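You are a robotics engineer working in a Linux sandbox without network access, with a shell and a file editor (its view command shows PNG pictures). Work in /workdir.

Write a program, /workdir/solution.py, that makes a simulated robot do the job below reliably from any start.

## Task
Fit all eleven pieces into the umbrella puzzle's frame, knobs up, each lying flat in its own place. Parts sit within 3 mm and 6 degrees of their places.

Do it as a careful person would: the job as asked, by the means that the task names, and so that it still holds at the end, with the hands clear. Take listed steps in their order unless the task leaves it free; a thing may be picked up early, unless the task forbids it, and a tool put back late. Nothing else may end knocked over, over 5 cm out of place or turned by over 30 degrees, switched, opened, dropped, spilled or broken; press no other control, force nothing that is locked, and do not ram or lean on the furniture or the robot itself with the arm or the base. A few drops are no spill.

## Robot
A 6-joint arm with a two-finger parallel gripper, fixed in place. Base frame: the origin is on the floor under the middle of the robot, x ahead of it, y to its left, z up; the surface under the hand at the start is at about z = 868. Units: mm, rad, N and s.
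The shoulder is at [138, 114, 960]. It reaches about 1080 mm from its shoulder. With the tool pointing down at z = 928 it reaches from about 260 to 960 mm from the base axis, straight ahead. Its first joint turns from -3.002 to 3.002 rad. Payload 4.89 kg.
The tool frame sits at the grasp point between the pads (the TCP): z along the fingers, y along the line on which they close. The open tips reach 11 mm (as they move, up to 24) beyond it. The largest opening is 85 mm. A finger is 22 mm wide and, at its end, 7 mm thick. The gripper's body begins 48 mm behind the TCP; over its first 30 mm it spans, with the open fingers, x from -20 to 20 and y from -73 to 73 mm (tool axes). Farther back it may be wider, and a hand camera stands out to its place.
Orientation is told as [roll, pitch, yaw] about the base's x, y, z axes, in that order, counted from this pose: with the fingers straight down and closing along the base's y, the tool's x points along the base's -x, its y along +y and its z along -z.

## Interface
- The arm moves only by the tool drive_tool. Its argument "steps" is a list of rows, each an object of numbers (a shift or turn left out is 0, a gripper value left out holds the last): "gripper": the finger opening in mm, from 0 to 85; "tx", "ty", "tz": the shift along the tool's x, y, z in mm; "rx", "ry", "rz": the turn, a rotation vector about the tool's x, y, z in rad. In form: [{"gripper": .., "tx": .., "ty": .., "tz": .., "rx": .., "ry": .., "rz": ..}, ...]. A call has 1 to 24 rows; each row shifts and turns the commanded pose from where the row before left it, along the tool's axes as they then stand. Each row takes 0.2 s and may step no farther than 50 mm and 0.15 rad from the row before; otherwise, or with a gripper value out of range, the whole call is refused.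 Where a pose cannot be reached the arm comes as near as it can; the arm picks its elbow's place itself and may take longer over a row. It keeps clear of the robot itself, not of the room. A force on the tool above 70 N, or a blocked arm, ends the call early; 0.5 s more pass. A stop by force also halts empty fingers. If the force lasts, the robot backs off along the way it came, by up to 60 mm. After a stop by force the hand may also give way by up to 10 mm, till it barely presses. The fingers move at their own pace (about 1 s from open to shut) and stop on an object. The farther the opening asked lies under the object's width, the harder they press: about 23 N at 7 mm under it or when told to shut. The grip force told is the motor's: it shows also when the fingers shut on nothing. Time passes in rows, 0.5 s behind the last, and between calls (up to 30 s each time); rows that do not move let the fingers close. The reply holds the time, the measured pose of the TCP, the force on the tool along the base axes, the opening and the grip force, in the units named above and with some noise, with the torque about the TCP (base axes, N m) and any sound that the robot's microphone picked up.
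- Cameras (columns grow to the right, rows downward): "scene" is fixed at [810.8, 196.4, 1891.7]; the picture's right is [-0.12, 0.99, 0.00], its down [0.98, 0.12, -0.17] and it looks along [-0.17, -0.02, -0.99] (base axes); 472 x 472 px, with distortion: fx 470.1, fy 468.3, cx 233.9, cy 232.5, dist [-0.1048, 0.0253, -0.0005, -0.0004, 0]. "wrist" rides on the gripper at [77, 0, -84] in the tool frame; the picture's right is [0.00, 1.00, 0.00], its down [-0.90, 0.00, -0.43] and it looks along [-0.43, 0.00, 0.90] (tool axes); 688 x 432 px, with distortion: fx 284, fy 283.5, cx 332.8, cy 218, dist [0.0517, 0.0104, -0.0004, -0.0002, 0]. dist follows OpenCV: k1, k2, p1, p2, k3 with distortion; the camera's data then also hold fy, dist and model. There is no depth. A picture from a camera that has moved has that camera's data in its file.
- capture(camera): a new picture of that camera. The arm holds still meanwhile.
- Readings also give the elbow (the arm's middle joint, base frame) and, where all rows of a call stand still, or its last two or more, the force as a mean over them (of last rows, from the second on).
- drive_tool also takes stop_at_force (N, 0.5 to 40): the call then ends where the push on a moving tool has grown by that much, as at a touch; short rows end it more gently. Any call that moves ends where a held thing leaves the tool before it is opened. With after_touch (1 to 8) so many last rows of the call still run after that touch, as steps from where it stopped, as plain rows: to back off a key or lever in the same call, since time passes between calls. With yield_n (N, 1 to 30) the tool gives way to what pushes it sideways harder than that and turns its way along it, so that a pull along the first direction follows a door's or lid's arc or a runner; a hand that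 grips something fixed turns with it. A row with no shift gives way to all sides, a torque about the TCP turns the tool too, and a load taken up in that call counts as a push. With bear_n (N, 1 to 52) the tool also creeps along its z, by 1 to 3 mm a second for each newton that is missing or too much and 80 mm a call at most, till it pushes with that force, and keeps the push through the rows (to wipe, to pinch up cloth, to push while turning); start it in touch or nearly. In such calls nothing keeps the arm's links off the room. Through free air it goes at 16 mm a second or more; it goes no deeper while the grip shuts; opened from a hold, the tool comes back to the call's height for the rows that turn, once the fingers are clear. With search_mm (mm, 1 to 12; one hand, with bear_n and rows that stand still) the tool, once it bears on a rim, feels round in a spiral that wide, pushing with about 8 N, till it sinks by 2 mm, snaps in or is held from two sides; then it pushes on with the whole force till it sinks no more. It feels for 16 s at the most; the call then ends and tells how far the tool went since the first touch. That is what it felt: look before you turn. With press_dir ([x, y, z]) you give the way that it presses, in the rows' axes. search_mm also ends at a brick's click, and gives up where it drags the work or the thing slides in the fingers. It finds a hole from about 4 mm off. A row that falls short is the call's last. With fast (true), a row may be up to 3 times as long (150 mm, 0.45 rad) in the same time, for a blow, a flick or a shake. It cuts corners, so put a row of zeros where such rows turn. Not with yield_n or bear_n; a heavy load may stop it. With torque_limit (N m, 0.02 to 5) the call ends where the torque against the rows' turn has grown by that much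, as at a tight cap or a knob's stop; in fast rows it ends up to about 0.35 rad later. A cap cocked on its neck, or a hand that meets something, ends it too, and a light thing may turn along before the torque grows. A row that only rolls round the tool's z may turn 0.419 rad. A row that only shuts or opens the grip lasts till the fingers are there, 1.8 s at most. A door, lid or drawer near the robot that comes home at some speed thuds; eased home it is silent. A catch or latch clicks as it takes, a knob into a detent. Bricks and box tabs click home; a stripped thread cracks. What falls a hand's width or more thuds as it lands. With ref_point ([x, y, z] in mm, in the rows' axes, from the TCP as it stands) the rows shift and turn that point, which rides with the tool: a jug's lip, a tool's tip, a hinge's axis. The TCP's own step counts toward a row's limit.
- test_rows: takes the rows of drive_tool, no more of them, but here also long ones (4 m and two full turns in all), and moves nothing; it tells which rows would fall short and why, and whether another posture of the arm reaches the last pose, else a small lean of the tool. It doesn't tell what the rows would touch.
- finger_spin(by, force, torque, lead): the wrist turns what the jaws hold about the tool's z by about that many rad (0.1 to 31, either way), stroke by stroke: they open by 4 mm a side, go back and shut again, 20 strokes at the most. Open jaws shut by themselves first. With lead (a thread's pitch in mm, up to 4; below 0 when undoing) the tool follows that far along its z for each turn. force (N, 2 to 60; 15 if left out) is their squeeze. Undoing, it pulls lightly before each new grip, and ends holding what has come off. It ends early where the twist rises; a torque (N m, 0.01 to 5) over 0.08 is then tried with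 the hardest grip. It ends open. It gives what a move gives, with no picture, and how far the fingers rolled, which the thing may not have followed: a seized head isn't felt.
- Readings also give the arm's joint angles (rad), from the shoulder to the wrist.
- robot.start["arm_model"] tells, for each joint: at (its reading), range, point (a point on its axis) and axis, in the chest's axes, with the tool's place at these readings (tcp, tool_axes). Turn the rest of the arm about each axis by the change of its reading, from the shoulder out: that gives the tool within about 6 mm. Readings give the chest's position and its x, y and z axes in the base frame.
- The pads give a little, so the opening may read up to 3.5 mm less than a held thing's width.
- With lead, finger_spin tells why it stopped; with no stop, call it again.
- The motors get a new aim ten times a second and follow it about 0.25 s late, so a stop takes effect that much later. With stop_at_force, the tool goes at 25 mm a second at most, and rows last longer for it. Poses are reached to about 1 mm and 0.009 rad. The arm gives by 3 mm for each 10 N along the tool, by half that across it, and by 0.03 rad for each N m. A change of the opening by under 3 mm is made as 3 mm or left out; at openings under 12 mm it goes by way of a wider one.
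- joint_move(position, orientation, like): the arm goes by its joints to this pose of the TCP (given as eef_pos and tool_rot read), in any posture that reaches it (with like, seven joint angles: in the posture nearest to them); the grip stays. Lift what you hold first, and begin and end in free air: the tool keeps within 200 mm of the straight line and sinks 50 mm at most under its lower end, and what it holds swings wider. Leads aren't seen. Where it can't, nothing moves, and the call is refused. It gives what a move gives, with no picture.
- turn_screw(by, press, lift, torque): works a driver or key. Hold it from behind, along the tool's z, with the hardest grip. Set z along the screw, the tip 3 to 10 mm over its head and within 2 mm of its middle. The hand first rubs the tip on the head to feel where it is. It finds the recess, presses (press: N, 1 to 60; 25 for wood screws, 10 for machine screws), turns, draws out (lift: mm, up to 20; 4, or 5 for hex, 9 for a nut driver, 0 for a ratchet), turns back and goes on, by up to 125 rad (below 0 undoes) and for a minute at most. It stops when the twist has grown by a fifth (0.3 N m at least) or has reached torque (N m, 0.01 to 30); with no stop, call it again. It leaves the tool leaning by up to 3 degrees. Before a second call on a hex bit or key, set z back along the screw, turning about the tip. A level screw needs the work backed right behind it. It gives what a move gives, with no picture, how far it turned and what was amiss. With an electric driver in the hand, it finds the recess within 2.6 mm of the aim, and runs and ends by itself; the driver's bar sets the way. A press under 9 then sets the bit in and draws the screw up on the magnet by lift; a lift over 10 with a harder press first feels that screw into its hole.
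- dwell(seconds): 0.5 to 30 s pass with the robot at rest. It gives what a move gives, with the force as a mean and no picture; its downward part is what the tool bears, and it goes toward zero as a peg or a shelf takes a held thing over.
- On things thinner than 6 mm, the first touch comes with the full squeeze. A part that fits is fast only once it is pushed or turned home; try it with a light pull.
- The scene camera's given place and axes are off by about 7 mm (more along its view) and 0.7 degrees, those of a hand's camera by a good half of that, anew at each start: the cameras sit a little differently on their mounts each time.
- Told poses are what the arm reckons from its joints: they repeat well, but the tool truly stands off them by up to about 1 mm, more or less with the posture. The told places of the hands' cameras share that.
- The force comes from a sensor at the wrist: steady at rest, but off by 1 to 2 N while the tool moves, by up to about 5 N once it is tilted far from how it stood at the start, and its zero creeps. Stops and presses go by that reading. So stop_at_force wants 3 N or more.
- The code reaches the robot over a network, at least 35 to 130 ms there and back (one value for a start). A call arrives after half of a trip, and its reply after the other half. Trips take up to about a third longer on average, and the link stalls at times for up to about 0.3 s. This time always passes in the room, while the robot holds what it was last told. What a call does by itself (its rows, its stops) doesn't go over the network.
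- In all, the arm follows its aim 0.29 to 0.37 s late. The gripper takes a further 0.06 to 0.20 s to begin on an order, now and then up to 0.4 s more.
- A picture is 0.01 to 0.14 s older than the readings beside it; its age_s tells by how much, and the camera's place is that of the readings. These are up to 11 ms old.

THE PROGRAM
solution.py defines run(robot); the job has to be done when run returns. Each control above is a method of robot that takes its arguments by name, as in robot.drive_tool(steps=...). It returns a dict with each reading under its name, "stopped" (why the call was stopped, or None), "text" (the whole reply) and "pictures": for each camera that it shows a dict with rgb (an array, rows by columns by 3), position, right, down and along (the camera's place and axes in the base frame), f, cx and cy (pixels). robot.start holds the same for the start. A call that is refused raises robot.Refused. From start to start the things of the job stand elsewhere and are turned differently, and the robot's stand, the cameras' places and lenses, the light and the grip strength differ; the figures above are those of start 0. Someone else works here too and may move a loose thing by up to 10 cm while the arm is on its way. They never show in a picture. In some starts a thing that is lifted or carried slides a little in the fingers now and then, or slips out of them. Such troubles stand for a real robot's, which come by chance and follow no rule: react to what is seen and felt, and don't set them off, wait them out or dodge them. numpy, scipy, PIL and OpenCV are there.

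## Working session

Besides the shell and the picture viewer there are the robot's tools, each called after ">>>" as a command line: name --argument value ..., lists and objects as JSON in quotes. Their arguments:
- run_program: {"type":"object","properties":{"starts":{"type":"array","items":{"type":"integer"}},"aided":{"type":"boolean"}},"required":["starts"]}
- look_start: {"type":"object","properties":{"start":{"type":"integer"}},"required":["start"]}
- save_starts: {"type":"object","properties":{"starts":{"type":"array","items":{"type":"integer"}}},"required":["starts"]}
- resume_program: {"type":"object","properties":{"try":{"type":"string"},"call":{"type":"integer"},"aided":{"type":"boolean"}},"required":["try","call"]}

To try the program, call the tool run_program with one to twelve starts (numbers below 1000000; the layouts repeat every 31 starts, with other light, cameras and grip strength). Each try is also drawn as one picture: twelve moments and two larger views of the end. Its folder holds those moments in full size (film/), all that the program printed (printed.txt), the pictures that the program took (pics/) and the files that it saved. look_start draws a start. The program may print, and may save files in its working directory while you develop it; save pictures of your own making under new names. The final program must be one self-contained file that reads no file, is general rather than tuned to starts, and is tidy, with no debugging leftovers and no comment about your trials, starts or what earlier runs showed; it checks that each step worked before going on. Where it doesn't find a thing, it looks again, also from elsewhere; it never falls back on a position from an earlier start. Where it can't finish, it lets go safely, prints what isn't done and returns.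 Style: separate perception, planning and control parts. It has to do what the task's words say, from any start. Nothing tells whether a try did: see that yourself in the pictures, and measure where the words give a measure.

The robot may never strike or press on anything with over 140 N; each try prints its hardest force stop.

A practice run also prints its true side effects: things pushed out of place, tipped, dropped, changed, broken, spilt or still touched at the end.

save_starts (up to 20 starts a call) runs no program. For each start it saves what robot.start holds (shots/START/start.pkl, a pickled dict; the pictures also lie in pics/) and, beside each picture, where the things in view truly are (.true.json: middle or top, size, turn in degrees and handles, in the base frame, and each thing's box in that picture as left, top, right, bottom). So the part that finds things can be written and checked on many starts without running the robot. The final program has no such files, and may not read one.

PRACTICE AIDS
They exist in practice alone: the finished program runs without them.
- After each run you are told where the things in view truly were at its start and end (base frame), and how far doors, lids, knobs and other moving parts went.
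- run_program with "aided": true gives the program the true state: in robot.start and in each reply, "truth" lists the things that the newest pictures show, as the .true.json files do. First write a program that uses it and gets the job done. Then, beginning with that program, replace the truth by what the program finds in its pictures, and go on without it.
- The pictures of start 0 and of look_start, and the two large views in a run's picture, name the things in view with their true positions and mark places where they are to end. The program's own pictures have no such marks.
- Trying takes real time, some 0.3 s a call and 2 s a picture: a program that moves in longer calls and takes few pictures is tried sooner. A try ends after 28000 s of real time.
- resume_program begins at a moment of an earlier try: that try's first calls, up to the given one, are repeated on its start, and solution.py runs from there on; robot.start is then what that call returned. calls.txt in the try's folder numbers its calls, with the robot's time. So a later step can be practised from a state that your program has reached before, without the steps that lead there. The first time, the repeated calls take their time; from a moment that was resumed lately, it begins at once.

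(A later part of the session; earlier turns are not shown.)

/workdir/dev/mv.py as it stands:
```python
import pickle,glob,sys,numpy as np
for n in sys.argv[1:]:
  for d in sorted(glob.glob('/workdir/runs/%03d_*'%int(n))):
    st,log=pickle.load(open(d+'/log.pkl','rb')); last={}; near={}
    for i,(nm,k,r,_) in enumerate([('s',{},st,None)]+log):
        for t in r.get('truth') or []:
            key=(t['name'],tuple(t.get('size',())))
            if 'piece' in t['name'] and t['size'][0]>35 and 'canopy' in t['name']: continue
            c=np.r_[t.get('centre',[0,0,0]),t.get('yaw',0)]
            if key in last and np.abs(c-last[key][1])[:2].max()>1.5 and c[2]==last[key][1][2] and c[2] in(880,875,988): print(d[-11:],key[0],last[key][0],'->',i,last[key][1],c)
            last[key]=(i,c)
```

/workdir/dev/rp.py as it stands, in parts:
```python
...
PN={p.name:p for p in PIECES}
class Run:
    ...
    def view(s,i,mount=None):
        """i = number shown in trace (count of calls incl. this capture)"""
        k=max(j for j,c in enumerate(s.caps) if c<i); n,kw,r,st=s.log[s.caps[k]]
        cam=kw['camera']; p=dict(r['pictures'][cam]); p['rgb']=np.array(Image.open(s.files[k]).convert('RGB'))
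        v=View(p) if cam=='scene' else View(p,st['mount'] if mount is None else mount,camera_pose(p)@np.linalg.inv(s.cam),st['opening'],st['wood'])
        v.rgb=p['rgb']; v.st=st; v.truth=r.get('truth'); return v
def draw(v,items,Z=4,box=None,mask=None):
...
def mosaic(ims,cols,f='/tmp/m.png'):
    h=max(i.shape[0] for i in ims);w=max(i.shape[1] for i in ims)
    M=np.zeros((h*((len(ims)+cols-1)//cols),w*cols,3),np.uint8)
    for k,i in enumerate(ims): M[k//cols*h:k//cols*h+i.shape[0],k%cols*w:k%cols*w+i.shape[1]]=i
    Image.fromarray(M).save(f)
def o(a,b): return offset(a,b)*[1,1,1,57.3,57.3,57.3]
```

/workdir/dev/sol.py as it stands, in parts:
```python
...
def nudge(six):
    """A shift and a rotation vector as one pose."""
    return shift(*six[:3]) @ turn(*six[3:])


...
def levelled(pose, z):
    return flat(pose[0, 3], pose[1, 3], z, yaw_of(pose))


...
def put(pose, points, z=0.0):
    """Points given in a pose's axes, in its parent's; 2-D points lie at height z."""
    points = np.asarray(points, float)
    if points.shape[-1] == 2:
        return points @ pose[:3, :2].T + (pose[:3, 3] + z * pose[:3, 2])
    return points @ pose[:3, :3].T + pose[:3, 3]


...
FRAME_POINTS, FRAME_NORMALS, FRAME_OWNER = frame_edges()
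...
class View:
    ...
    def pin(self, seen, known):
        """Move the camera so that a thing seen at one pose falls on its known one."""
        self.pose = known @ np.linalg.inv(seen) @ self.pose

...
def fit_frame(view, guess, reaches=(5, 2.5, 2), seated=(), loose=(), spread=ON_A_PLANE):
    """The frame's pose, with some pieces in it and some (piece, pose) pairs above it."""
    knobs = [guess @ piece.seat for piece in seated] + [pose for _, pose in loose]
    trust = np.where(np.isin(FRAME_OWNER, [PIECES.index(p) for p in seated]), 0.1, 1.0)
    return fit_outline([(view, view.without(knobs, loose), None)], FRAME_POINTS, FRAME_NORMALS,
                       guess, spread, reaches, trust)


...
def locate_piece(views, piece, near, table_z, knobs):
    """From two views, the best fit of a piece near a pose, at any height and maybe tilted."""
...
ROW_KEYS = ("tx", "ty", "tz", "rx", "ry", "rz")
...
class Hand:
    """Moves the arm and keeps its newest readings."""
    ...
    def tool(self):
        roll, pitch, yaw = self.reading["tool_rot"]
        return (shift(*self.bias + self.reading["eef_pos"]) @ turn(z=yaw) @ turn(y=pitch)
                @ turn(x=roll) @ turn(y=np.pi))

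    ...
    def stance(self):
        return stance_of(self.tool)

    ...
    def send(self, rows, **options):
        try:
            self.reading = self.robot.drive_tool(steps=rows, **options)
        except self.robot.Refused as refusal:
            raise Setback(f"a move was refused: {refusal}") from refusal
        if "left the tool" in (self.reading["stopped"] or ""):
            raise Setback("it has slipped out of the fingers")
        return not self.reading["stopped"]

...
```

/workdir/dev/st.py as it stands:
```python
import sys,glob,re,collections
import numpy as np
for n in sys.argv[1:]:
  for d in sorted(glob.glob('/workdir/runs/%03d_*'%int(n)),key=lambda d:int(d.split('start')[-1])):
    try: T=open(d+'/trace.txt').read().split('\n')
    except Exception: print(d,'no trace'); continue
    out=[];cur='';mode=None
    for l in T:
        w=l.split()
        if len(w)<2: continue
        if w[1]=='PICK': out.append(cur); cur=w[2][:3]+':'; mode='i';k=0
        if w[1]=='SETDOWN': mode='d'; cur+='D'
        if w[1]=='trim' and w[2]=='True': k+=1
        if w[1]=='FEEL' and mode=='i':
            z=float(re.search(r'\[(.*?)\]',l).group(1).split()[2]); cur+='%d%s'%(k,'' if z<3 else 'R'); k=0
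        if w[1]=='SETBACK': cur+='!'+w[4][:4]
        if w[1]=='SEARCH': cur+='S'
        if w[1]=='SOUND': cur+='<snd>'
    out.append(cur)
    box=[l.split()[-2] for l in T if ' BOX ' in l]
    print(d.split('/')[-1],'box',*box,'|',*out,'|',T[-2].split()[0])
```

>>> run_program --starts '[113,238,332,426,520,645,739,833,927,1021,1115,14]' --aided true

```text
start 113: the program ran to its end; ended at 673 s after 391 calls; force stops 0; side effects: none; picture: runs/017_start113/film.png
truly, at the start (base frame, mm): puzzle frame middle [796.0, 22.0, 875.0], turned -92.0 degrees; canopy piece middle [705.0, -214.0, 880.0], turned -154.0 degrees; canopy piece middle [970.0, 235.0, 880.0], turned -9.0 degrees; canopy piece middle [578.0, 9.0, 880.0], turned 119.0 degrees; canopy piece middle [831.0, 203.0, 880.0], turned -20.0 degrees; canopy piece middle [567.0, 226.0, 880.0], turned -64.0 degrees; handle piece middle [804.0, -208.0, 880.0], turned -8.0 degrees; cloud piece middle [618.0, 100.0, 880.0], turned 139.0 degrees; cloud piece middle [561.0, -326.0, 880.0], turned 113.0 degrees; large raindrop piece middle [585.0, -177.0, 880.0], turned 174.0 degrees; medium raindrop piece middle [732.0, 208.0, 880.0], turned 157.0 degrees; small raindrop piece middle [944.0, -69.0, 880.0], turned 24.0 degrees
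truly, at the end (base frame, mm): puzzle frame middle [796.0, 22.0, 875.0], turned -92.0 degrees; canopy piece middle [844.0, 98.0, 889.0], turned -92.0 degrees; canopy piece middle [840.0, 81.0, 889.0], turned -92.0 degrees; canopy piece middle [836.0, 53.0, 889.0], turned -92.0 degrees; canopy piece middle [839.0, 25.0, 889.0], turned -92.0 degrees; canopy piece middle [841.0, 6.0, 889.0], turned -92.0 degrees; handle piece middle [760.0, 73.0, 889.0], turned -92.0 degrees; cloud piece middle [742.0, -12.0, 889.0], turned -93.0 degrees; cloud piece middle [738.0, -57.0, 889.0], turned -93.0 degrees; large raindrop piece middle [843.0, -66.0, 889.0], turned -92.0 degrees; medium raindrop piece middle [786.0, -49.0, 889.0], turned -92.0 degrees; small raindrop piece middle [771.0, 111.0, 889.0], turned -91.0 degrees
truly, parts that move: first bench drawer slides from 0 (shut) to 360 (open) mm: 0 at the start, 0 to 0 on the way, 0 at the end
orange panel: it does not lie flat in its seat
orange panel: it does not lie flat in its seat
yellow panel: it has shifted in the fingers
All eleven pieces lie in place.

start 238: the program ran to its end; ended at 502 s after 284 calls; force stops 0; side effects: none; picture: runs/017_start238/film.png
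truly, at the start (base frame, mm): puzzle frame middle [775.0, 57.0, 875.0], turned -92.0 degrees; canopy piece middle [745.0, -175.0, 880.0], turned -58.0 degrees; canopy piece middle [1026.0, 190.0, 880.0], turned 47.0 degrees; canopy piece middle [606.0, 39.0, 880.0], turned 62.0 degrees; canopy piece middle [722.0, 251.0, 880.0], turned 139.0 degrees; canopy piece middle [852.0, 231.0, 880.0], turned -88.0 degrees; handle piece middle [949.0, -5.0, 880.0], turned 151.0 degrees; cloud piece middle [607.0, 165.0, 880.0], turned -4.0 degrees; cloud piece middle [613.0, -214.0, 880.0], turned -74.0 degrees; large raindrop piece middle [571.0, -63.0, 880.0], turned 74.0 degrees; medium raindrop piece middle [581.0, 239.0, 880.0], turned -33.0 degrees; small raindrop piece middle [907.0, -90.0, 880.0], turned 102.0 degrees
truly, at the end (base frame, mm): puzzle frame middle [775.0, 57.0, 875.0], turned -92.0 degrees; canopy piece middle [823.0, 134.0, 889.0], turned -92.0 degrees; canopy piece middle [819.0, 117.0, 889.0], turned -91.0 degrees; canopy piece middle [814.0, 88.0, 889.0], turned -91.0 degrees; canopy piece middle [818.0, 60.0, 889.0], turned -92.0 degrees; canopy piece middle [819.0, 42.0, 889.0], turned -92.0 degrees; handle piece middle [738.0, 108.0, 889.0], turned -92.0 degrees; cloud piece middle [721.0, 23.0, 889.0], turned -92.0 degrees; cloud piece middle [717.0, -21.0, 889.0], turned -92.0 degrees; large raindrop piece middle [822.0, -30.0, 889.0], turned -91.0 degrees; medium raindrop piece middle [766.0, -14.0, 889.0], turned -92.0 degrees; small raindrop piece middle [749.0, 146.0, 889.0], turned -93.0 degrees
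All eleven pieces lie in place.

start 332: the program ran to its end; ended at 547 s after 292 calls; force stops 0; side effects: none; picture: runs/017_start332/film.png
truly, at the start (base frame, mm): puzzle frame middle [885.0, 125.0, 875.0], turned -90.0 degrees; canopy piece middle [1059.0, -41.0, 880.0], turned -84.0 degrees; canopy piece middle [1048.0, 221.0, 880.0], turned 148.0 degrees; canopy piece middle [729.0, 107.0, 880.0], turned 83.0 degrees; canopy piece middle [669.0, 371.0, 880.0], turned 1.0 degrees; canopy piece middle [877.0, 314.0, 880.0], turned 46.0 degrees; handle piece middle [928.0, -50.0, 880.0], turned -97.0 degrees; cloud piece middle [702.0, 233.0, 880.0], turned 89.0 degrees; cloud piece middle [699.0, -138.0, 880.0], turned -175.0 degrees; large raindrop piece middle [715.0, 31.0, 880.0], turned 9.0 degrees; medium raindrop piece middle [740.0, 360.0, 880.0], turned 156.0 degrees; small raindrop piece middle [879.0, -159.0, 880.0], turned 72.0 degrees
truly, at the end (base frame, mm): puzzle frame middle [885.0, 125.0, 875.0], turned -90.0 degrees; canopy piece middle [931.0, 203.0, 889.0], turned -90.0 degrees; canopy piece middle [927.0, 185.0, 889.0], turned -89.0 degrees; canopy piece middle [924.0, 157.0, 889.0], turned -90.0 degrees; canopy piece middle [927.0, 129.0, 889.0], turned -90.0 degrees; canopy piece middle [930.0, 111.0, 889.0], turned -90.0 degrees; handle piece middle [846.0, 175.0, 889.0], turned -90.0 degrees; cloud piece middle [833.0, 89.0, 889.0], turned -90.0 degrees; cloud piece middle [830.0, 44.0, 889.0], turned -90.0 degrees; large raindrop piece middle [935.0, 39.0, 889.0], turned -90.0 degrees; medium raindrop piece middle [878.0, 53.0, 889.0], turned -90.0 degrees; small raindrop piece middle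 [856.0, 212.0, 889.0], turned -89.0 degrees
truly, parts that move: first bench drawer slides from 0 (shut) to 360 (open) mm: 0 at the start, 0 to 0 on the way, 0 at the end
All eleven pieces lie in place.

start 426: the program ran to its end; ended at 719 s after 450 calls; force stops 0; side effects: none; picture: runs/017_start426/film.png
truly, at the start (base frame, mm): puzzle frame middle [829.0, 109.0, 875.0], turned -87.0 degrees; canopy piece middle [581.0, -195.0, 880.0], turned 18.0 degrees; canopy piece middle [930.0, 347.0, 880.0], turned 69.0 degrees; canopy piece middle [831.0, 319.0, 880.0], turned 45.0 degrees; canopy piece middle [724.0, 315.0, 880.0], turned -101.0 degrees; canopy piece middle [586.0, 223.0, 880.0], turned 93.0 degrees; handle piece middle [764.0, -135.0, 880.0], turned -100.0 degrees; cloud piece middle [606.0, 122.0, 880.0], turned -62.0 degrees; cloud piece middle [663.0, -84.0, 880.0], turned 153.0 degrees; large raindrop piece middle [637.0, 11.0, 880.0], turned 60.0 degrees; medium raindrop piece middle [824.0, 382.0, 880.0], turned -1.0 degrees; small raindrop piece middle [759.0, -60.0, 880.0], turned 106.0 degrees
truly, at the end (base frame, mm): puzzle frame middle [829.0, 109.0, 875.0], turned -87.0 degrees; canopy piece middle [870.0, 189.0, 889.0], turned -86.0 degrees; canopy piece middle [868.0, 171.0, 889.0], turned -87.0 degrees; canopy piece middle [867.0, 143.0, 889.0], turned -87.0 degrees; canopy piece middle [872.0, 114.0, 889.0], turned -87.0 degrees; canopy piece middle [875.0, 98.0, 889.0], turned -87.0 degrees; handle piece middle [788.0, 157.0, 889.0], turned -87.0 degrees; cloud piece middle [779.0, 70.0, 889.0], turned -87.0 degrees; cloud piece middle [779.0, 25.0, 889.0], turned -87.0 degrees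; large raindrop piece middle [884.0, 26.0, 889.0], turned -87.0 degrees; medium raindrop piece middle [826.0, 38.0, 889.0], turned -87.0 degrees; small raindrop piece middle [796.0, 196.0, 889.0], turned -86.0 degrees
truly, parts that move: first bench drawer slides from 0 (shut) to 360 (open) mm: 0 at the start, 0 to 0 on the way, 0 at the end; second bench drawer slides from 0 (shut) to 360 (open) mm: 0 at the start, 0 to 0 on the way, 0 at the end
yellow panel: it has slipped out of the fingers
handle: it has shifted in the fingers
small raindrop: it has shifted in the fingers
small raindrop: it does not go in
All eleven pieces lie in place.

start 520: the program ran to its end; ended at 568 s after 310 calls; force stops 0; side effects: none; picture: runs/017_start520/film.png
truly, at the start (base frame, mm): puzzle frame middle [853.0, 62.0, 875.0], turned -179.0 degrees; canopy piece middle [516.0, 23.0, 880.0], turned 93.0 degrees; canopy piece middle [545.0, 279.0, 880.0], turned -165.0 degrees; canopy piece middle [652.0, -24.0, 880.0], turned -82.0 degrees; canopy piece middle [669.0, 61.0, 880.0], turned 81.0 degrees; canopy piece middle [733.0, 240.0, 880.0], turned 14.0 degrees; handle piece middle [926.0, -142.0, 880.0], turned 125.0 degrees; cloud piece middle [630.0, 239.0, 880.0], turned 122.0 degrees; cloud piece middle [503.0, -172.0, 880.0], turned 140.0 degrees; large raindrop piece middle [591.0, -258.0, 880.0], turned 26.0 degrees; medium raindrop piece middle [943.0, 290.0, 880.0], turned -81.0 degrees; small raindrop piece middle [667.0, -149.0, 880.0], turned 156.0 degrees; open cardboard box middle [767.0, -522.0, 988.0], turned -87.0 degrees
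truly, at the end (base frame, mm): puzzle frame middle [853.0, 62.0, 875.0], turned -179.0 degrees; canopy piece middle [931.0, 19.0, 889.0], turned -178.0 degrees; canopy piece middle [914.0, 21.0, 889.0], turned -178.0 degrees; canopy piece middle [885.0, 24.0, 889.0], turned -178.0 degrees; canopy piece middle [857.0, 19.0, 889.0], turned -178.0 degrees; canopy piece middle [840.0, 16.0, 889.0], turned -179.0 degrees; handle piece middle [902.0, 102.0, 889.0], turned -179.0 degrees; cloud piece middle [815.0, 113.0, 889.0], turned -179.0 degrees; cloud piece middle [771.0, 115.0, 889.0], turned -179.0 degrees; large raindrop piece middle [768.0, 9.0, 889.0], turned -179.0 degrees; medium raindrop piece middle [782.0, 67.0, 889.0], turned -178.0 degrees; small raindrop piece middle [939.0, 92.0, 889.0], turned -179.0 degrees
truly, parts that move: first bench drawer slides from 0 (shut) to 360 (open) mm: 0 at the start, 0 to 0 on the way, 0 at the end
red panel: it has shifted in the fingers
small raindrop: it has shifted in the fingers
All eleven pieces lie in place.

start 645: the program ran to its end; ended at 493 s after 272 calls; force stops 0; side effects: none; picture: runs/017_start645/film.png
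truly, at the start (base frame, mm): puzzle frame middle [770.0, 73.0, 875.0], turned -89.0 degrees; canopy piece middle [824.0, -132.0, 880.0], turned 166.0 degrees; canopy piece middle [874.0, 263.0, 880.0], turned 150.0 degrees; canopy piece middle [621.0, 185.0, 880.0], turned -84.0 degrees; canopy piece middle [616.0, 329.0, 880.0], turned -168.0 degrees; canopy piece middle [941.0, 158.0, 880.0], turned -130.0 degrees; handle piece middle [1017.0, -103.0, 880.0], turned -173.0 degrees; cloud piece middle [742.0, 333.0, 880.0], turned -171.0 degrees; cloud piece middle [644.0, -115.0, 880.0], turned 31.0 degrees; large raindrop piece middle [616.0, 100.0, 880.0], turned -42.0 degrees; medium raindrop piece middle [666.0, 247.0, 880.0], turned -103.0 degrees; small raindrop piece middle [718.0, -145.0, 880.0], turned -116.0 degrees; open cardboard box middle [817.0, -472.0, 988.0], turned -87.0 degrees
truly, at the end (base frame, mm): puzzle frame middle [770.0, 73.0, 875.0], turned -89.0 degrees; canopy piece middle [813.0, 151.0, 889.0], turned -88.0 degrees; canopy piece middle [811.0, 134.0, 889.0], turned -88.0 degrees; canopy piece middle [808.0, 106.0, 889.0], turned -89.0 degrees; canopy piece middle [811.0, 78.0, 889.0], turned -89.0 degrees; canopy piece middle [815.0, 60.0, 889.0], turned -88.0 degrees; handle piece middle [730.0, 121.0, 889.0], turned -89.0 degrees; cloud piece middle [718.0, 35.0, 889.0], turned -89.0 degrees; cloud piece middle [717.0, -9.0, 889.0], turned -89.0 degrees; large raindrop piece middle [822.0, -12.0, 889.0], turned -89.0 degrees; medium raindrop piece middle [764.0, 2.0, 889.0], turned -89.0 degrees; small raindrop piece middle [740.0, 160.0, 889.0], turned -88.0 degrees
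truly, parts that move: first bench drawer slides from 0 (shut) to 360 (open) mm: 0 at the start, 0 to 0 on the way, 0 at the end; second bench drawer slides from 0 (shut) to 360 (open) mm: 0 at the start, 0 to 0 on the way, 0 at the end
All eleven pieces lie in place.

start 739: the program ran to its end; ended at 559 s after 353 calls; force stops 0; side effects: none; picture: runs/017_start739/film.png
truly, at the start (base frame, mm): puzzle frame middle [785.0, 25.0, 875.0], turned -90.0 degrees; canopy piece middle [735.0, -236.0, 880.0], turned 49.0 degrees; canopy piece middle [946.0, 83.0, 880.0], turned -23.0 degrees; canopy piece middle [631.0, 56.0, 880.0], turned 89.0 degrees; canopy piece middle [608.0, 126.0, 880.0], turned -155.0 degrees; canopy piece middle [686.0, 262.0, 880.0], turned -89.0 degrees; handle piece middle [968.0, -35.0, 880.0], turned 180.0 degrees; cloud piece middle [584.0, 248.0, 880.0], turned -128.0 degrees; cloud piece middle [556.0, -206.0, 880.0], turned -106.0 degrees; large raindrop piece middle [613.0, -72.0, 880.0], turned 0.0 degrees; medium raindrop piece middle [794.0, 269.0, 880.0], turned 13.0 degrees; small raindrop piece middle [814.0, -202.0, 880.0], turned 138.0 degrees
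truly, at the end (base frame, mm): puzzle frame middle [785.0, 25.0, 875.0], turned -90.0 degrees; canopy piece middle [831.0, 103.0, 889.0], turned -90.0 degrees; canopy piece middle [828.0, 86.0, 889.0], turned -90.0 degrees; canopy piece middle [824.0, 57.0, 889.0], turned -90.0 degrees; canopy piece middle [828.0, 29.0, 889.0], turned -90.0 degrees; canopy piece middle [830.0, 11.0, 889.0], turned -90.0 degrees; handle piece middle [746.0, 75.0, 889.0], turned -90.0 degrees; cloud piece middle [733.0, -12.0, 889.0], turned -91.0 degrees; cloud piece middle [730.0, -56.0, 889.0], turned -90.0 degrees; large raindrop piece middle [836.0, -60.0, 889.0], turned -90.0 degrees; medium raindrop piece middle [778.0, -46.0, 889.0], turned -90.0 degrees; small raindrop piece middle [756.0, 113.0, 889.0], turned -90.0 degrees
red panel: it has slipped out of the fingers
yellow panel: it has slipped out of the fingers
handle: it has shifted in the fingers
All eleven pieces lie in place.

start 833: the program ran to its end; ended at 514 s after 298 calls; force stops 0; side effects: none; picture: runs/017_start833/film.png
truly, at the start (base frame, mm): puzzle frame middle [799.0, 185.0, 875.0], turned -10.0 degrees; canopy piece middle [532.0, -98.0, 880.0], turned 105.0 degrees; canopy piece middle [813.0, 396.0, 880.0], turned 60.0 degrees; canopy piece middle [621.0, 31.0, 880.0], turned 10.0 degrees; canopy piece middle [575.0, 434.0, 880.0], turned -59.0 degrees; canopy piece middle [708.0, 404.0, 880.0], turned 93.0 degrees; handle piece middle [742.0, 10.0, 880.0], turned -76.0 degrees; cloud piece middle [602.0, 203.0, 880.0], turned -120.0 degrees; cloud piece middle [885.0, -8.0, 880.0], turned 19.0 degrees; large raindrop piece middle [548.0, 31.0, 880.0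], turned 156.0 degrees; medium raindrop piece middle [510.0, 315.0, 880.0], turned -112.0 degrees; small raindrop piece middle [810.0, -95.0, 880.0], turned -65.0 degrees; open cardboard box middle [767.0, -372.0, 988.0], turned -87.0 degrees
truly, at the end (base frame, mm): puzzle frame middle [799.0, 185.0, 875.0], turned -10.0 degrees; canopy piece middle [731.0, 242.0, 889.0], turned -9.0 degrees; canopy piece middle [747.0, 237.0, 889.0], turned -9.0 degrees; canopy piece middle [775.0, 228.0, 889.0], turned -9.0 degrees; canopy piece middle [803.0, 228.0, 889.0], turned -10.0 degrees; canopy piece middle [820.0, 227.0, 889.0], turned -10.0 degrees; handle piece middle [744.0, 154.0, 889.0], turned -10.0 degrees; cloud piece middle [827.0, 127.0, 889.0], turned -10.0 degrees; cloud piece middle [869.0, 117.0, 889.0], turned -10.0 degrees; large raindrop piece middle [893.0, 220.0, 889.0], turned -9.0 degrees; medium raindrop piece middle [868.0, 166.0, 889.0], turned -9.0 degrees; small raindrop piece middle [708.0, 171.0, 889.0], turned -10.0 degrees
truly, parts that move: first bench drawer slides from 0 (shut) to 360 (open) mm: 0 at the start, 0 to 0 on the way, 0 at the end; second bench drawer slides from 0 (shut) to 360 (open) mm: 0 at the start, 0 to 0 on the way, 0 at the end
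purple panel: it has shifted in the fingers
All eleven pieces lie in place.

start 927: the program ran to its end; ended at 544 s after 385 calls; force stops 0; side effects: none; picture: runs/017_start927/film.png
truly, at the start (base frame, mm): puzzle frame middle [815.0, 95.0, 875.0], turned -93.0 degrees; canopy piece middle [1051.0, 96.0, 880.0], turned 28.0 degrees; canopy piece middle [971.0, 219.0, 880.0], turned 44.0 degrees; canopy piece middle [640.0, -162.0, 880.0], turned 148.0 degrees; canopy piece middle [656.0, 192.0, 880.0], turned -23.0 degrees; canopy piece middle [743.0, 295.0, 880.0], turned -61.0 degrees; handle piece middle [819.0, -107.0, 880.0], turned 115.0 degrees; cloud piece middle [659.0, -70.0, 880.0], turned -62.0 degrees; cloud piece middle [652.0, 94.0, 880.0], turned 17.0 degrees; large raindrop piece middle [719.0, -156.0, 880.0], turned 113.0 degrees; medium raindrop piece middle [951.0, 312.0, 880.0], turned -52.0 degrees; small raindrop piece middle [670.0, 3.0, 880.0], turned -124.0 degrees
truly, at the end (base frame, mm): puzzle frame middle [815.0, 95.0, 875.0], turned -93.0 degrees; canopy piece middle [865.0, 171.0, 889.0], turned -93.0 degrees; canopy piece middle [861.0, 153.0, 889.0], turned -94.0 degrees; canopy piece middle [856.0, 125.0, 889.0], turned -94.0 degrees; canopy piece middle [858.0, 97.0, 889.0], turned -93.0 degrees; canopy piece middle [860.0, 79.0, 889.0], turned -93.0 degrees; handle piece middle [779.0, 147.0, 889.0], turned -93.0 degrees; cloud piece middle [761.0, 61.0, 889.0], turned -94.0 degrees; cloud piece middle [756.0, 18.0, 889.0], turned -94.0 degrees; large raindrop piece middle [861.0, 7.0, 889.0], turned -93.0 degrees; medium raindrop piece middle [804.0, 24.0, 889.0], turned -93.0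 degrees; small raindrop piece middle [792.0, 185.0, 889.0], turned -92.0 degrees
All eleven pieces lie in place.

start 1021: the program ran to its end; ended at 468 s after 280 calls; force stops 0; side effects: none; picture: runs/017_start1021/film.png
truly, at the start (base frame, mm): puzzle frame middle [735.0, 25.0, 875.0], turned -90.0 degrees; canopy piece middle [692.0, -166.0, 880.0], turned -167.0 degrees; canopy piece middle [759.0, 221.0, 880.0], turned -159.0 degrees; canopy piece middle [570.0, 4.0, 880.0], turned -147.0 degrees; canopy piece middle [565.0, 228.0, 880.0], turned 98.0 degrees; canopy piece middle [916.0, 52.0, 880.0], turned 107.0 degrees; handle piece middle [875.0, -196.0, 880.0], turned 12.0 degrees; cloud piece middle [547.0, 127.0, 880.0], turned -61.0 degrees; cloud piece middle [599.0, -148.0, 880.0], turned 103.0 degrees; large raindrop piece middle [579.0, -254.0, 880.0], turned 137.0 degrees; medium raindrop piece middle [966.0, 170.0, 880.0], turned -7.0 degrees; small raindrop piece middle [701.0, -251.0, 880.0], turned 152.0 degrees; first bench drawer middle [656.0, 12.0, 695.0], slid to 0.0 (shut 0.0, open 360.0)
truly, at the end (base frame, mm): puzzle frame middle [735.0, 25.0, 875.0], turned -90.0 degrees; canopy piece middle [781.0, 102.0, 889.0], turned -91.0 degrees; canopy piece middle [777.0, 85.0, 889.0], turned -90.0 degrees; canopy piece middle [774.0, 57.0, 889.0], turned -90.0 degrees; canopy piece middle [777.0, 28.0, 889.0], turned -90.0 degrees; canopy piece middle [780.0, 11.0, 889.0], turned -90.0 degrees; handle piece middle [696.0, 75.0, 889.0], turned -90.0 degrees; cloud piece middle [682.0, -12.0, 889.0], turned -90.0 degrees; cloud piece middle [680.0, -56.0, 889.0], turned -90.0 degrees; large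 raindrop piece middle [786.0, -61.0, 889.0], turned -90.0 degrees; medium raindrop piece middle [728.0, -46.0, 889.0], turned -90.0 degrees; small raindrop piece middle [707.0, 113.0, 889.0], turned -90.0 degrees
truly, parts that move: first bench drawer slides from 0 (shut) to 360 (open) mm: 0 at the start, 0 to 0 on the way, 0 at the end
All eleven pieces lie in place.

start 1115: the program ran to its end; ended at 531 s after 329 calls; force stops 0; side effects: none; picture: runs/017_start1115/film.png
truly, at the start (base frame, mm): puzzle frame middle [931.0, 189.0, 875.0], turned 172.0 degrees; canopy piece middle [801.0, -3.0, 880.0], turned 161.0 degrees; canopy piece middle [985.0, 342.0, 880.0], turned 86.0 degrees; canopy piece middle [647.0, -146.0, 880.0], turned 100.0 degrees; canopy piece middle [666.0, 387.0, 880.0], turned 81.0 degrees; canopy piece middle [774.0, 376.0, 880.0], turned 7.0 degrees; handle piece middle [918.0, -18.0, 880.0], turned 103.0 degrees; cloud piece middle [646.0, 142.0, 880.0], turned 89.0 degrees; cloud piece middle [722.0, 128.0, 880.0], turned -6.0 degrees; large raindrop piece middle [662.0, -27.0, 880.0], turned 143.0 degrees; medium raindrop piece middle [867.0, 344.0, 880.0], turned -8.0 degrees; small raindrop piece middle [804.0, -119.0, 880.0], turned 83.0 degrees
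truly, at the end (base frame, mm): puzzle frame middle [931.0, 189.0, 875.0], turned 172.0 degrees; canopy piece middle [1002.0, 134.0, 889.0], turned 172.0 degrees; canopy piece middle [984.0, 139.0, 889.0], turned 172.0 degrees; canopy piece middle [957.0, 146.0, 889.0], turned 172.0 degrees; canopy piece middle [929.0, 146.0, 889.0], turned 172.0 degrees; canopy piece middle [911.0, 146.0, 889.0], turned 172.0 degrees; handle piece middle [986.0, 221.0, 889.0], turned 172.0 degrees; cloud piece middle [901.0, 247.0, 889.0], turned 174.0 degrees; cloud piece middle [858.0, 255.0, 889.0], turned 172.0 degrees; large raindrop piece middle [839.0, 151.0, 889.0], turned 172.0 degrees; medium raindrop piece middle [861.0, 206.0, 889.0], turned 172.0 degrees; small raindrop piece middle [1022.0, 205.0, 889.0], turned 172.0 degrees
white cloud: it has slipped out of the fingers
medium raindrop: it has slipped out of the fingers
All eleven pieces lie in place.

start 14: the program ran to its end; ended at 548 s after 307 calls; force stops 0; side effects: none; picture: runs/017_start14/film.png
truly, at the start (base frame, mm): puzzle frame middle [907.0, 44.0, 875.0], turned -105.0 degrees; canopy piece middle [805.0, -192.0, 880.0], turned -89.0 degrees; canopy piece middle [960.0, 240.0, 880.0], turned 86.0 degrees; canopy piece middle [601.0, 59.0, 880.0], turned 9.0 degrees; canopy piece middle [619.0, 276.0, 880.0], turned -167.0 degrees; canopy piece middle [781.0, 250.0, 880.0], turned -9.0 degrees; handle piece middle [977.0, -217.0, 880.0], turned 161.0 degrees; cloud piece middle [696.0, 239.0, 880.0], turned -164.0 degrees; cloud piece middle [671.0, -148.0, 880.0], turned 42.0 degrees; large raindrop piece middle [684.0, -59.0, 880.0], turned -9.0 degrees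; medium raindrop piece middle [711.0, 94.0, 880.0], turned 69.0 degrees; small raindrop piece middle [638.0, -233.0, 880.0], turned 74.0 degrees
truly, at the end (base frame, mm): puzzle frame middle [907.0, 44.0, 875.0], turned -105.0 degrees; canopy piece middle [971.0, 107.0, 889.0], turned -105.0 degrees; canopy piece middle [964.0, 91.0, 889.0], turned -104.0 degrees; canopy piece middle [953.0, 65.0, 889.0], turned -105.0 degrees; canopy piece middle [949.0, 37.0, 889.0], turned -106.0 degrees; canopy piece middle [948.0, 19.0, 889.0], turned -105.0 degrees; handle piece middle [883.0, 102.0, 889.0], turned -105.0 degrees; cloud piece middle [847.0, 23.0, 889.0], turned -105.0 degrees; cloud piece middle [833.0, -20.0, 889.0], turned -106.0 degrees; large raindrop piece middle [934.0, -52.0, 889.0], turned -105.0 degrees; medium raindrop piece middle [882.0, -23.0, 889.0], turned -105.0 degrees; small raindrop piece middle [903.0, 136.0, 889.0], turned -104.0 degrees
truly, parts that move: first bench drawer slides from 0 (shut) to 360 (open) mm: 0 at the start, 0 to 0 on the way, 0 at the end; second bench drawer slides from 0 (shut) to 360 (open) mm: 0 at the start, 0 to 0 on the way, 0 at the end
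medium raindrop: it has shifted in the fingers
All eleven pieces lie in place.
```

```bash
cd /workdir/dev; mkdir -p bak17; cp ?_*.py bak17; python3 st.py 17; python3 mv.py 17 | tail -15; grep -A70 "PICK orange" ../runs/017_start113/trace.txt | grep -v -E " fit |fitframe|track" | head -50 | cut -c1-140
```

```text
017_start14 box 0.87 0.88 |  red:0 ora:D ora:1 yel:0 gre:0 pur:0 han:4 whi:2 gre:1 lar:4 med:!shifD med:3 sma:0 | 307
017_start113 box 0.78 0.78 |  red:1 ora:0!not ora:0D ora:0!not ora:0D ora:4 yel:!shifD yel:2 gre:1 pur:1 han:1 whi:1 gre:1 lar:0 med:1R4R0R1 sma:1 | 391
017_start238 box 0.91 0.92 |  red:4 ora:1 yel:1 gre:1 pur:1 han:1 whi:4 gre:1 lar:2 med:2 sma:0 | 284
017_start332 box 0.89 0.89 |  red:0 ora:D ora:1 yel:0 gre:3 pur:0 han:1 whi:1 gre:2 lar:1 med:0 sma:D sma:2 | 292
017_start426 box 0.89 0.91 |  red:2 ora:0 yel:!slipS yel:1 gre:3 pur:2 han:!shifD han:1 whi:1 gre:0 lar:1 med:1 sma:!shifD sma:4R4R10R1R5R!notD sma:2R0R2R6 | 450
017_start520 box 0.81 0.84 |  red:!shifD red:2 ora:1 yel:1 gre:0 pur:1 han:0 whi:1 gre:1 lar:0 med:0 sma:!shifD!slipS sma:4 | 310
017_start645 box 0.98 0.95 |  red:1 ora:1 yel:0 gre:1 pur:0 han:3 whi:1 gre:4 lar:1 med:0 sma:2 | 272
017_start739 box 0.71 0.70 |  red:!slipS red:1 ora:7 yel:!slipS yel:0D yel:1 gre:0 pur:1 han:!shifD han:0 gre:1 whi:0 lar:8 med:1 sma:2 | 353
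017_start833 box 0.95 0.96 |  pur:!shifD pur:1 gre:0 yel:1 ora:1 red:0 han:0 gre:1 whi:4 lar:0 med:3 sma:D sma:1 | 298
017_start927 box 0.76 0.99 |  red:1 ora:1 yel:2 gre:1 pur:3 han:0 whi:1 gre:10R10R6 lar:0 med:2 sma:8R10R7R2 | 385
017_start1021 box 0.75 0.72 |  red:1 ora:0 yel:1 gre:1 pur:1 han:2 gre:2 whi:1 lar:3 med:4 sma:1 | 280
017_start1115 box 0.91 0.91 |  red:3 ora:D ora:6 yel:0 gre:0 pur:2 han:1 whi:!slipS gre:3 lar:4 med:!slipS med:6 sma:1 | 329
 55 PICK orange panel [3.05 0.35] t 106.7
 62   hold [-4.77 0.00 29.45] w 12.0
 62   seat [0.02 -0.11 0.00 0.00 0.00 -0.04] play 0.50
 69   FEEL True [0.47 -0.31 -0.18 0.05 -0.19 0.17] [-0.2, -0.7, -0.1]
 75   LOCATE orange panel 0.86 1.00 [0.17 -0.17 1.44 -3.01 -0.41 0.22] (838.1 79.1 883.8 y-92.3 t3.0)
 75 SETBACK it does not lie flat in its seat
 77   findframe 1.00 0.97 (796.1 21.8 882.9 y-92.5 t0.3)
 81   LOCATE red panel 0.94 0.67 [0.30 -0.25 -0.25 1.13 0.75 -0.34] (841.8 102.7 882.1 y-92.8 t1.4)
 81   SEATED red panel [0.31 -0.46 0.00 0.00 0.00 0.05]
 81 PICK orange panel RIGHT [838.75 79.22 897.28 -2.01 0.00] knob [-0.00 -0.00 17.20]
 86   FEEL False None [0.0, 0.6, -0.1]
 87 SETDOWN
 91   FEEL True [-115.71 -198.66 -7.90 0.13 -0.13 0.16] [0.0, -0.1, 0.8]
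 93 PICK orange panel [-0.09 0.35] t 188.9
 98   hold [-4.30 0.00 28.89] w 12.0
 98   seat [0.08 -0.15 0.00 0.00 0.00 -0.03] play 0.44
105   FEEL True [0.31 0.07 -0.14 0.18 0.28 0.03] [-0.4, 0.7, 1.2]
111   LOCATE orange panel 0.86 1.00 [0.50 -0.20 3.27 -5.93 -2.47 0.10] (837.8 79.0 885.5 y-92.5 t6.5)
111 SETBACK it does not lie flat in its seat
113   findframe 1.00 0.97 (795.1 22.1 882.2 y-92.5 t0.1)
117   LOCATE red panel 0.97 0.73 [0.28 -0.56 0.15 0.25 0.14 0.08] (840.5 103.0 882.5 y-92.4 t0.3)
117   SEATED red panel [0.22 -0.50 0.00 0.00 0.00 0.20]
117 PICK orange panel RIGHT [838.03 77.87 899.03 -2.18 -0.07] knob [2.00 0.00 17.20]
121   FEEL False None [0.0, -0.6, 0.9]
122 SETDOWN
126   FEEL True [-115.85 -197.96 -4.70 -0.02 -0.02 0.06] [0.8, -0.6, 0.9]
128 PICK orange panel [-0.09 0.35] t 253.0
133   hold [-4.49 0.00 29.74] w 12.0
133   seat [0.05 -0.11 0.00 0.00 0.00 0.01] play 0.50
140   trim True [0.40 -0.07 -0.44 0.15 0.21 -0.02] 0.06
142   trim True [0.27 -0.11 -0.46 -0.04 0.67 -0.02] 0.16
144   trim True [-0.64 0.36 0.50 -0.05 -0.55 0.03] -0.24
146   trim True [0.02 -0.40 -0.03 -0.37 0.27 -0.08] 0.08
148   FEEL True [-0.12 -0.24 0.53 0.19 0.10 0.11] [0.8, -0.2, 0.8]
154   LOCATE orange panel 0.99 1.00 [0.05 -0.87 0.79 0.66 0.78 0.01] (837.1 79.5 882.9 y-92.5 t0.9)
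154   SEATED orange panel [0.03 -0.61 0.00 0.00 0.00 0.12]
154 PICK yellow panel [-0.26 0.35] t 286.0
160   hold [-4.09 0.00 29.46] w 11.7
160   seat [0.02 -0.00 0.00 0.00 0.00 -0.01] play 0.63
165 SETBACK it has shifted in the fingers
165 SETDOWN
168   FEEL True [58.52 -189.23 -5.73 0.05 0.00 -0.06] [1.8, -0.2, 0.9]
172   findframe 0.99 0.97 (795.7 22.0 882.9 y-92.4 t0.3)
176   LOCATE red panel 0.97 0.78 [0.30 -0.52 0.04 0.47 0.27 0.05] (841.0 102.9 882.3 y-92.4 t0.5)
176   SEATED red panel [0.27 -0.50 0.00 0.00 0.00 0.21]
176   LOCATE orange panel 0.97 0.95 [0.38 -0.77 0.48 1.15 2.11 -0.17] (837.4 78.7 882.8 y-92.6 t2.4)
176   SEATED orange panel [0.27 -0.38 0.00 0.00 0.00 -0.03]
176 PICK yellow panel [-0.26 0.35] t 331.1
181   hold [-3.52 0.00 29.15] w 11.7
181   seat [0.12 -0.05 0.00 0.00 0.00 -0.08] play 0.50
```

```bash
cd /workdir/dev; cat shots.py; cat > y5.py <<'E'
from shots import *
R=Run(17,113); p=PN['orange panel']; ims=[]
for b in (75,111):
    vs=[R.view(i) for i in R.wrist if b-4<i<=b]; s=vs[-1].st
    print([(t['centre'],t.get('tilt'),t.get('turn')) for t in vs[-1].truth if 'canopy' in t['name']])
    seated=[PN[k] for k in s['seated']]
    for v in vs: v.pin(fit_frame(v,levelled(s['frame'],s['back'][2,3]+15),seated=seated).pose,s['frame'])
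    g=s['frame']@p.seat
    f=locate_piece(vs,p,g,s['back'][2,3],[s['frame']@P for P in s['seated'].values()]); print(f.support,o(g,f.pose))
    for v in vs: ims.append(draw(v,[(put(f.pose,p.points),(0,255,0)),(put(g,p.points),(0,0,255))],4))
mosaic(ims,2)
E
python3 y5.py; grep -A400 "PICK small" ../runs/017_start426/trace.txt | grep -E "trim|FEEL|PICK|seat|hold" | cut -c1-100
```

```text
from rp import *
W=pickle.load(open('worlds.pkl','rb'))
SZ=[np.ptp(p.outline,axis=0) for p in PIECES]
def true_poses(tr):
    """piece -> pose from a truth list"""
    out={};k=0
    for t in tr:
        if 'piece' not in t['name']: continue
        while k<11 and np.abs(SZ[k]-t['size'][:2]).max()>1.6: k+=1
        if k>10: break
        p=PIECES[k]; k+=1; c=(p.outline.min(0)+p.outline.max(0))/2
        out[p]=flat(*t['centre'][:2],t['foot_top_z'][0]+6,np.radians(t['yaw']))@shift(*-c)
    return out
def shot(s):
    st=pickle.load(open(f'/workdir/shots/{s}/start.pkl','rb'))
    j=json.load(open(glob.glob(f'/workdir/shots/{s}/**/*scene*.true.json',recursive=True)[0]))
    if isinstance(j,dict): j=j.get('things',j)
    return st,true_poses(j)
[([844.0, 98.0, 889.0], 0, None), ([840.0, 81.0, 889.0], 0, None), ([578.0, 9.0, 880.0], 0, None), ([831.0, 203.0, 880.0], 0, None), ([567.0, 226.0, 880.0], 0, None)]
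0.8601398601398601 [ 0.17 -0.17  1.44 -3.01 -0.41  0.22]
[([844.0, 98.0, 889.0], 0, None), ([840.0, 80.0, 889.0], 0, None), ([578.0, 9.0, 880.0], 0, None), ([831.0, 203.0, 880.0], 0, None), ([567.0, 226.0, 880.0], 0, None)]
0.8671328671328671 [ 0.5  -0.2   3.28 -5.92 -2.48  0.09]
290 PICK small raindrop [-1.13 0.28] t 515.4
295   hold [-3.20 0.00 28.85] w 12.0
295   seat [-0.00 -0.00 0.00 0.00 0.00 -0.00] play 0.63
303   FEEL True [-41.71 -110.34 -8.91 0.30 -0.30 19.79] [0.2, -1.6, 0.7]
311 PICK small raindrop [-2.79 0.35] t 555.4
317   hold [-4.35 0.00 29.40] w 11.6
317   seat [-0.00 -0.00 0.00 0.00 0.00 -0.00] play 0.63
324   trim True [0.56 1.10 -0.02 0.09 0.18 -0.55] -0.07
326   trim True [-0.91 -0.94 -0.01 0.08 0.16 -0.19] -0.67
328   trim True [0.60 0.72 0.05 -0.14 -0.28 -0.27] -0.07
330   trim True [0.49 -0.27 0.16 -0.53 -1.02 0.44] -0.14
332   FEEL True [0.26 0.56 5.64 0.41 -0.34 -0.80] [0.3, 0.3, -1.3]
335   trim True [0.16 0.22 0.05 0.36 -0.37 -0.81] 0.18
337   trim True [-0.48 -0.35 0.01 -0.38 0.03 0.32] 0.02
339   trim True [-0.06 0.18 0.78 0.03 0.73 1.18] 0.02
341   trim True [0.06 0.97 -0.35 0.03 0.75 -1.76] -0.23
343   FEEL True [-0.06 -0.48 5.92 0.37 -0.40 1.61] [-0.2, 0.0, -1.3]
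346   trim True [-0.50 -0.38 0.30 0.36 -0.35 1.22] 0.00
348   trim True [0.38 -0.79 0.31 0.60 0.13 -0.42] -0.25
350   trim True [-0.05 0.36 0.25 0.16 0.36 1.39] -0.12
352   trim True [-0.03 0.66 0.27 -0.05 -0.10 -0.70] 0.09
354   trim True [0.31 -0.93 0.19 0.16 0.36 0.26] -0.36
356   trim True [-0.36 0.99 0.31 -0.29 0.59 -1.65] -0.47
358   trim True [0.32 -0.73 0.11 0.21 0.29 1.53] -0.28
360   trim True [-0.11 0.88 0.31 0.23 0.31 -0.61] -0.18
362   trim True [0.28 -0.89 0.20 -0.21 0.55 0.23] -0.34
364   trim True [-0.44 0.60 0.29 -0.20 0.56 -0.44] -0.17
365   FEEL True [0.50 -0.20 6.01 0.51 0.20 -0.12] [0.7, -0.1, -0.6]
368   trim True [0.82 -0.40 0.07 0.51 0.19 0.15] -0.30
370   FEEL True [-0.64 0.20 6.25 0.28 -0.31 -0.74] [0.0, 0.5, -0.4]
373   trim True [-0.06 0.90 0.40 0.28 -0.25 -0.83] -0.14
375   trim True [-0.54 -0.16 0.15 0.11 0.29 0.54] 0.06
377   trim True [0.43 0.08 0.27 0.35 -0.50 0.60] 0.10
379   trim True [-0.53 -0.38 -0.03 0.00 0.64 -0.42] -0.13
381   trim True [0.41 0.02 0.19 0.34 -0.46 1.70] 0.05
383   FEEL True [-0.73 -0.41 5.98 0.36 0.69 -0.77] [0.1, 0.1, -0.3]
388   FEEL True [-42.49 -110.56 -9.09 0.09 0.30 -0.68] [0.1, 0.4, -0.1]
396 PICK small raindrop [-2.79 0.35] t 653.9
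401   hold [-4.20 0.00 29.34] w 11.6
401   seat [-0.00 -0.00 0.00 0.00 0.00 -0.00] play 0.63
408   trim True [0.64 -0.31 0.31 -0.09 0.00 -0.15] -0.06
410   trim True [-0.22 1.12 0.36 -0.54 0.25 -0.39] -0.40
412   FEEL True [0.08 0.09 6.35 -0.51 0.23 0.29] [-0.1, 0.1, -0.1]
415   FEEL True [0.03 0.07 6.09 -0.46 0.30 0.65] [-0.4, -0.2, -0.7]
418   trim True [-0.51 -0.08 0.18 -0.54 0.25 0.02] 0.06
420   trim True [0.34 0.43 0.42 -0.32 -0.46 0.55] 0.21
422   FEEL True [0.40 0.05 6.45 -0.34 -0.37 0.38] [1.0, 0.9, -0.4]
425   trim True [0.84 -0.39 0.25 -0.34 -0.44 0.36] -0.39
427   trim True [-0.16 -0.32 1.18 0.40 0.98 -0.23] 0.19
429   trim True [0.06 -0.55 0.05 0.16 0.53 0.81] 0.02
431   trim True [0.91 0.43 -0.07 -0.11 0.08 0.00] -0.28
433   trim True [-0.80 -0.14 -0.20 -0.08 0.07 -0.90] -0.24
435   trim True [0.70 0.92 -0.03 -0.06 0.10 0.15] -0.06
437   FEEL True [-0.42 -0.16 0.53 0.53 0.29 0.58] [0.5, 0.5, -0.4]
```

View /tmp/m.png

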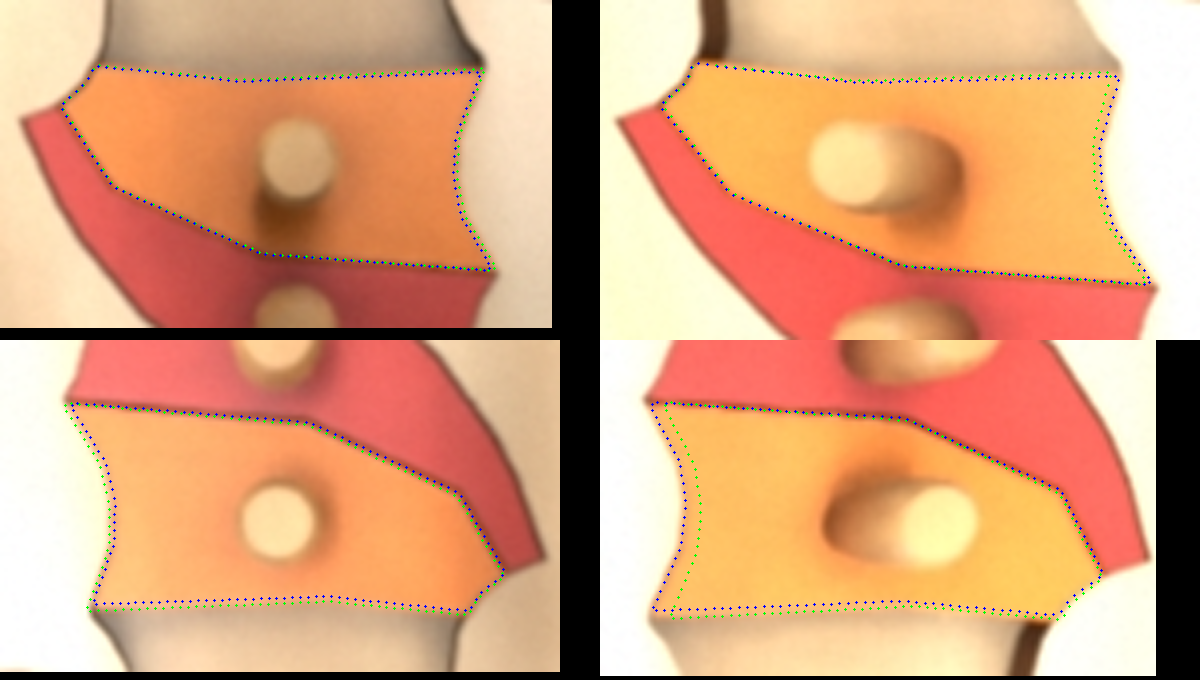

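```bash
cd /workdir/dev; cat > y6.py <<'E'
from shots import *
import sys
R=Run(17,426); p=PN['small raindrop']; ims=[]
h=Hand.__new__(Hand); h.bias=np.zeros(3); prev=None
for i,(n,k,r,st) in enumerate(R.log):
    if n!='drive_tool': continue
    h.reading=r; T=h.tool
    if 322<i<366 and prev is not None:
        G=prev.copy()
        for row in k['steps']: G=G@nudge(np.array([row.get(q,0) for q in ROW_KEYS]))
        print(i+1,len(k['steps']),'cmd',G[:3,3]-prev[:3,3],np.degrees(Rotation.from_matrix(G[:3,:3]@prev[:3,:3].T).as_rotvec()),'got',T[:3,3]-prev[:3,3],np.degrees(Rotation.from_matrix(T[:3,:3]@prev[:3,:3].T).as_rotvec()),T[:3,3],round(np.degrees(h.stance[3])))
    prev=T
for i in (411,414,421,436):
    v=R.view(i); s=R.view(i+3).st if i<436 else v.st
    P=v.tool@s['hold']; F=s['frame']
    ims.append(draw(v,[(put(P,p.points),(0,255,0)),(put(F,FRAME_POINTS),(255,0,0))],6))
mosaic(ims,2)
E
python3 y6.py
```

```text
324 2 cmd [-1.29  0.49 -0.03] [0.  0.  0.5] got [-1.7  1.1  0.1] [0.   0.   0.52] [790.4 199.2 920.2] 113
326 2 cmd [ 1.29 -0.48  0.03] [-0.66  0.26  0.  ] got [ 1.9 -0.8  0.1] [-0.43  0.28  0.07] [792.3 198.4 920.3] 113
328 2 cmd [-0.37  0.87 -0.03] [-0.66  0.26  0.  ] got [-1.   0.4  0.2] [-0.74  0.27 -0.03] [791.3 198.8 920.5] 113
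330 2 cmd [0. 0. 0.] [ 0.85 -0.72 -0.5 ] got [-0.2 -0.1 -0.1] [ 0.68 -0.88 -0.45] [791.1 198.7 920.4] 113
332 21 cmd [  0.04   0.01 -11.96] [0. 0. 0.] got [ 0.1  0.1 -3.2] [0. 0. 0.] [791.2 198.8 917.2] 113
333 3 cmd [-0.03  0.03  3.51] [0. 0. 0.] got [-0.3  0.   3.3] [0. 0. 0.] [790.9 198.8 920.5] 113
335 2 cmd [0. 0. 0.] [0.27 0.65 1.  ] got [0.1 0.1 0.1] [0.4  0.81 0.93] [791.  198.9 920.6] 114
337 2 cmd [ 0.38 -0.87  0.02] [ 0.66 -0.26  0.  ] got [ 0.7 -0.6  0.7] [ 0.73 -0.39 -0.06] [791.7 198.3 921.3] 113
339 2 cmd [ 0.01 -0.01 -0.95] [ 0.   0.  -1.5] got [ 0.2  0.1 -1.2] [-0.09  0.08 -1.53] [791.9 198.4 920.1] 112
341 2 cmd [-1.28  0.51 -0.02] [-0.93 -0.37  1.5 ] got [-0.9  0.6 -0.3] [-1.11 -0.46  1.49] [791.  199.  919.8] 113
343 21 cmd [  0.04  -0.   -11.96] [0. 0. 0.] got [ 0.   0.  -2.5] [0. 0. 0.] [791.  199.  917.3] 113
344 3 cmd [-0.02  0.03  3.51] [0. 0. 0.] got [0.  0.1 3.3] [ 0.13 -0.    0.02] [791.  199.1 920.6] 113
346 2 cmd [ 0.39 -0.9  -0.06] [ 0.66 -0.26 -1.  ] got [-0.5 -1.   0.2] [ 0.41 -0.24 -1.06] [790.5 198.1 920.8] 112
348 2 cmd [0.92 0.38 0.01] [-0.19  0.46  1.  ] got [ 1.4  0.4 -0.2] [0.2  0.55 1.05] [791.9 198.5 920.6] 113
350 2 cmd [0. 0. 0.] [-0.2   0.46 -1.  ] got [0.1 0.1 0. ] [-0.44  0.16 -0.98] [792.  198.6 920.6] 112
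352 2 cmd [-0.92 -0.38  0.  ] [ 0.65 -0.27  0.5 ] got [-1.5 -0.4  0. ] [ 0.46 -0.22  0.48] [790.5 198.2 920.6] 113
354 2 cmd [0.92 0.39 0.  ] [ 0.  -0.  -0.5] got [1.4 0.3 0.4] [ 0.19  0.43 -0.52] [791.9 198.5 921. ] 112
356 2 cmd [-0.92 -0.38  0.  ] [-0.46 -0.19  1.5 ] got [-1.3 -0.3 -0.6] [-0.22 -0.51  1.68] [790.6 198.2 920.4] 114
358 2 cmd [0.91 0.41 0.  ] [-0.   0.  -1.5] got [1.4 0.4 0.3] [-0.05 -0.02 -1.6 ] [792.  198.6 920.7] 113
360 2 cmd [-0.92 -0.38 -0.  ] [0.46 0.19 0.5 ] got [-1.4 -0.6 -0.2] [0.28 0.53 0.44] [790.6 198.  920.5] 113
362 2 cmd [ 0.92  0.39 -0.  ] [ 0.   0.  -0.5] got [1.4 0.5 0.2] [ 0.04 -0.1  -0.42] [792.  198.5 920.7] 113
364 2 cmd [-0.92 -0.38  0.  ] [-0.27 -0.65  0.5 ] got [-1.  -0.4 -0.3] [-0.4  -0.69  0.23] [791.  198.1 920.4] 113
365 20 cmd [  0.02  -0.03 -12.02] [0. 0. 0.] got [ 0.   0.1 -3. ] [0. 0. 0.] [791.  198.2 917.4] 113
366 3 cmd [-0.03 -0.    3.51] [0. 0. 0.] got [-0.2  0.1  3.1] [0. 0. 0.] [790.8 198.3 920.5] 113
```

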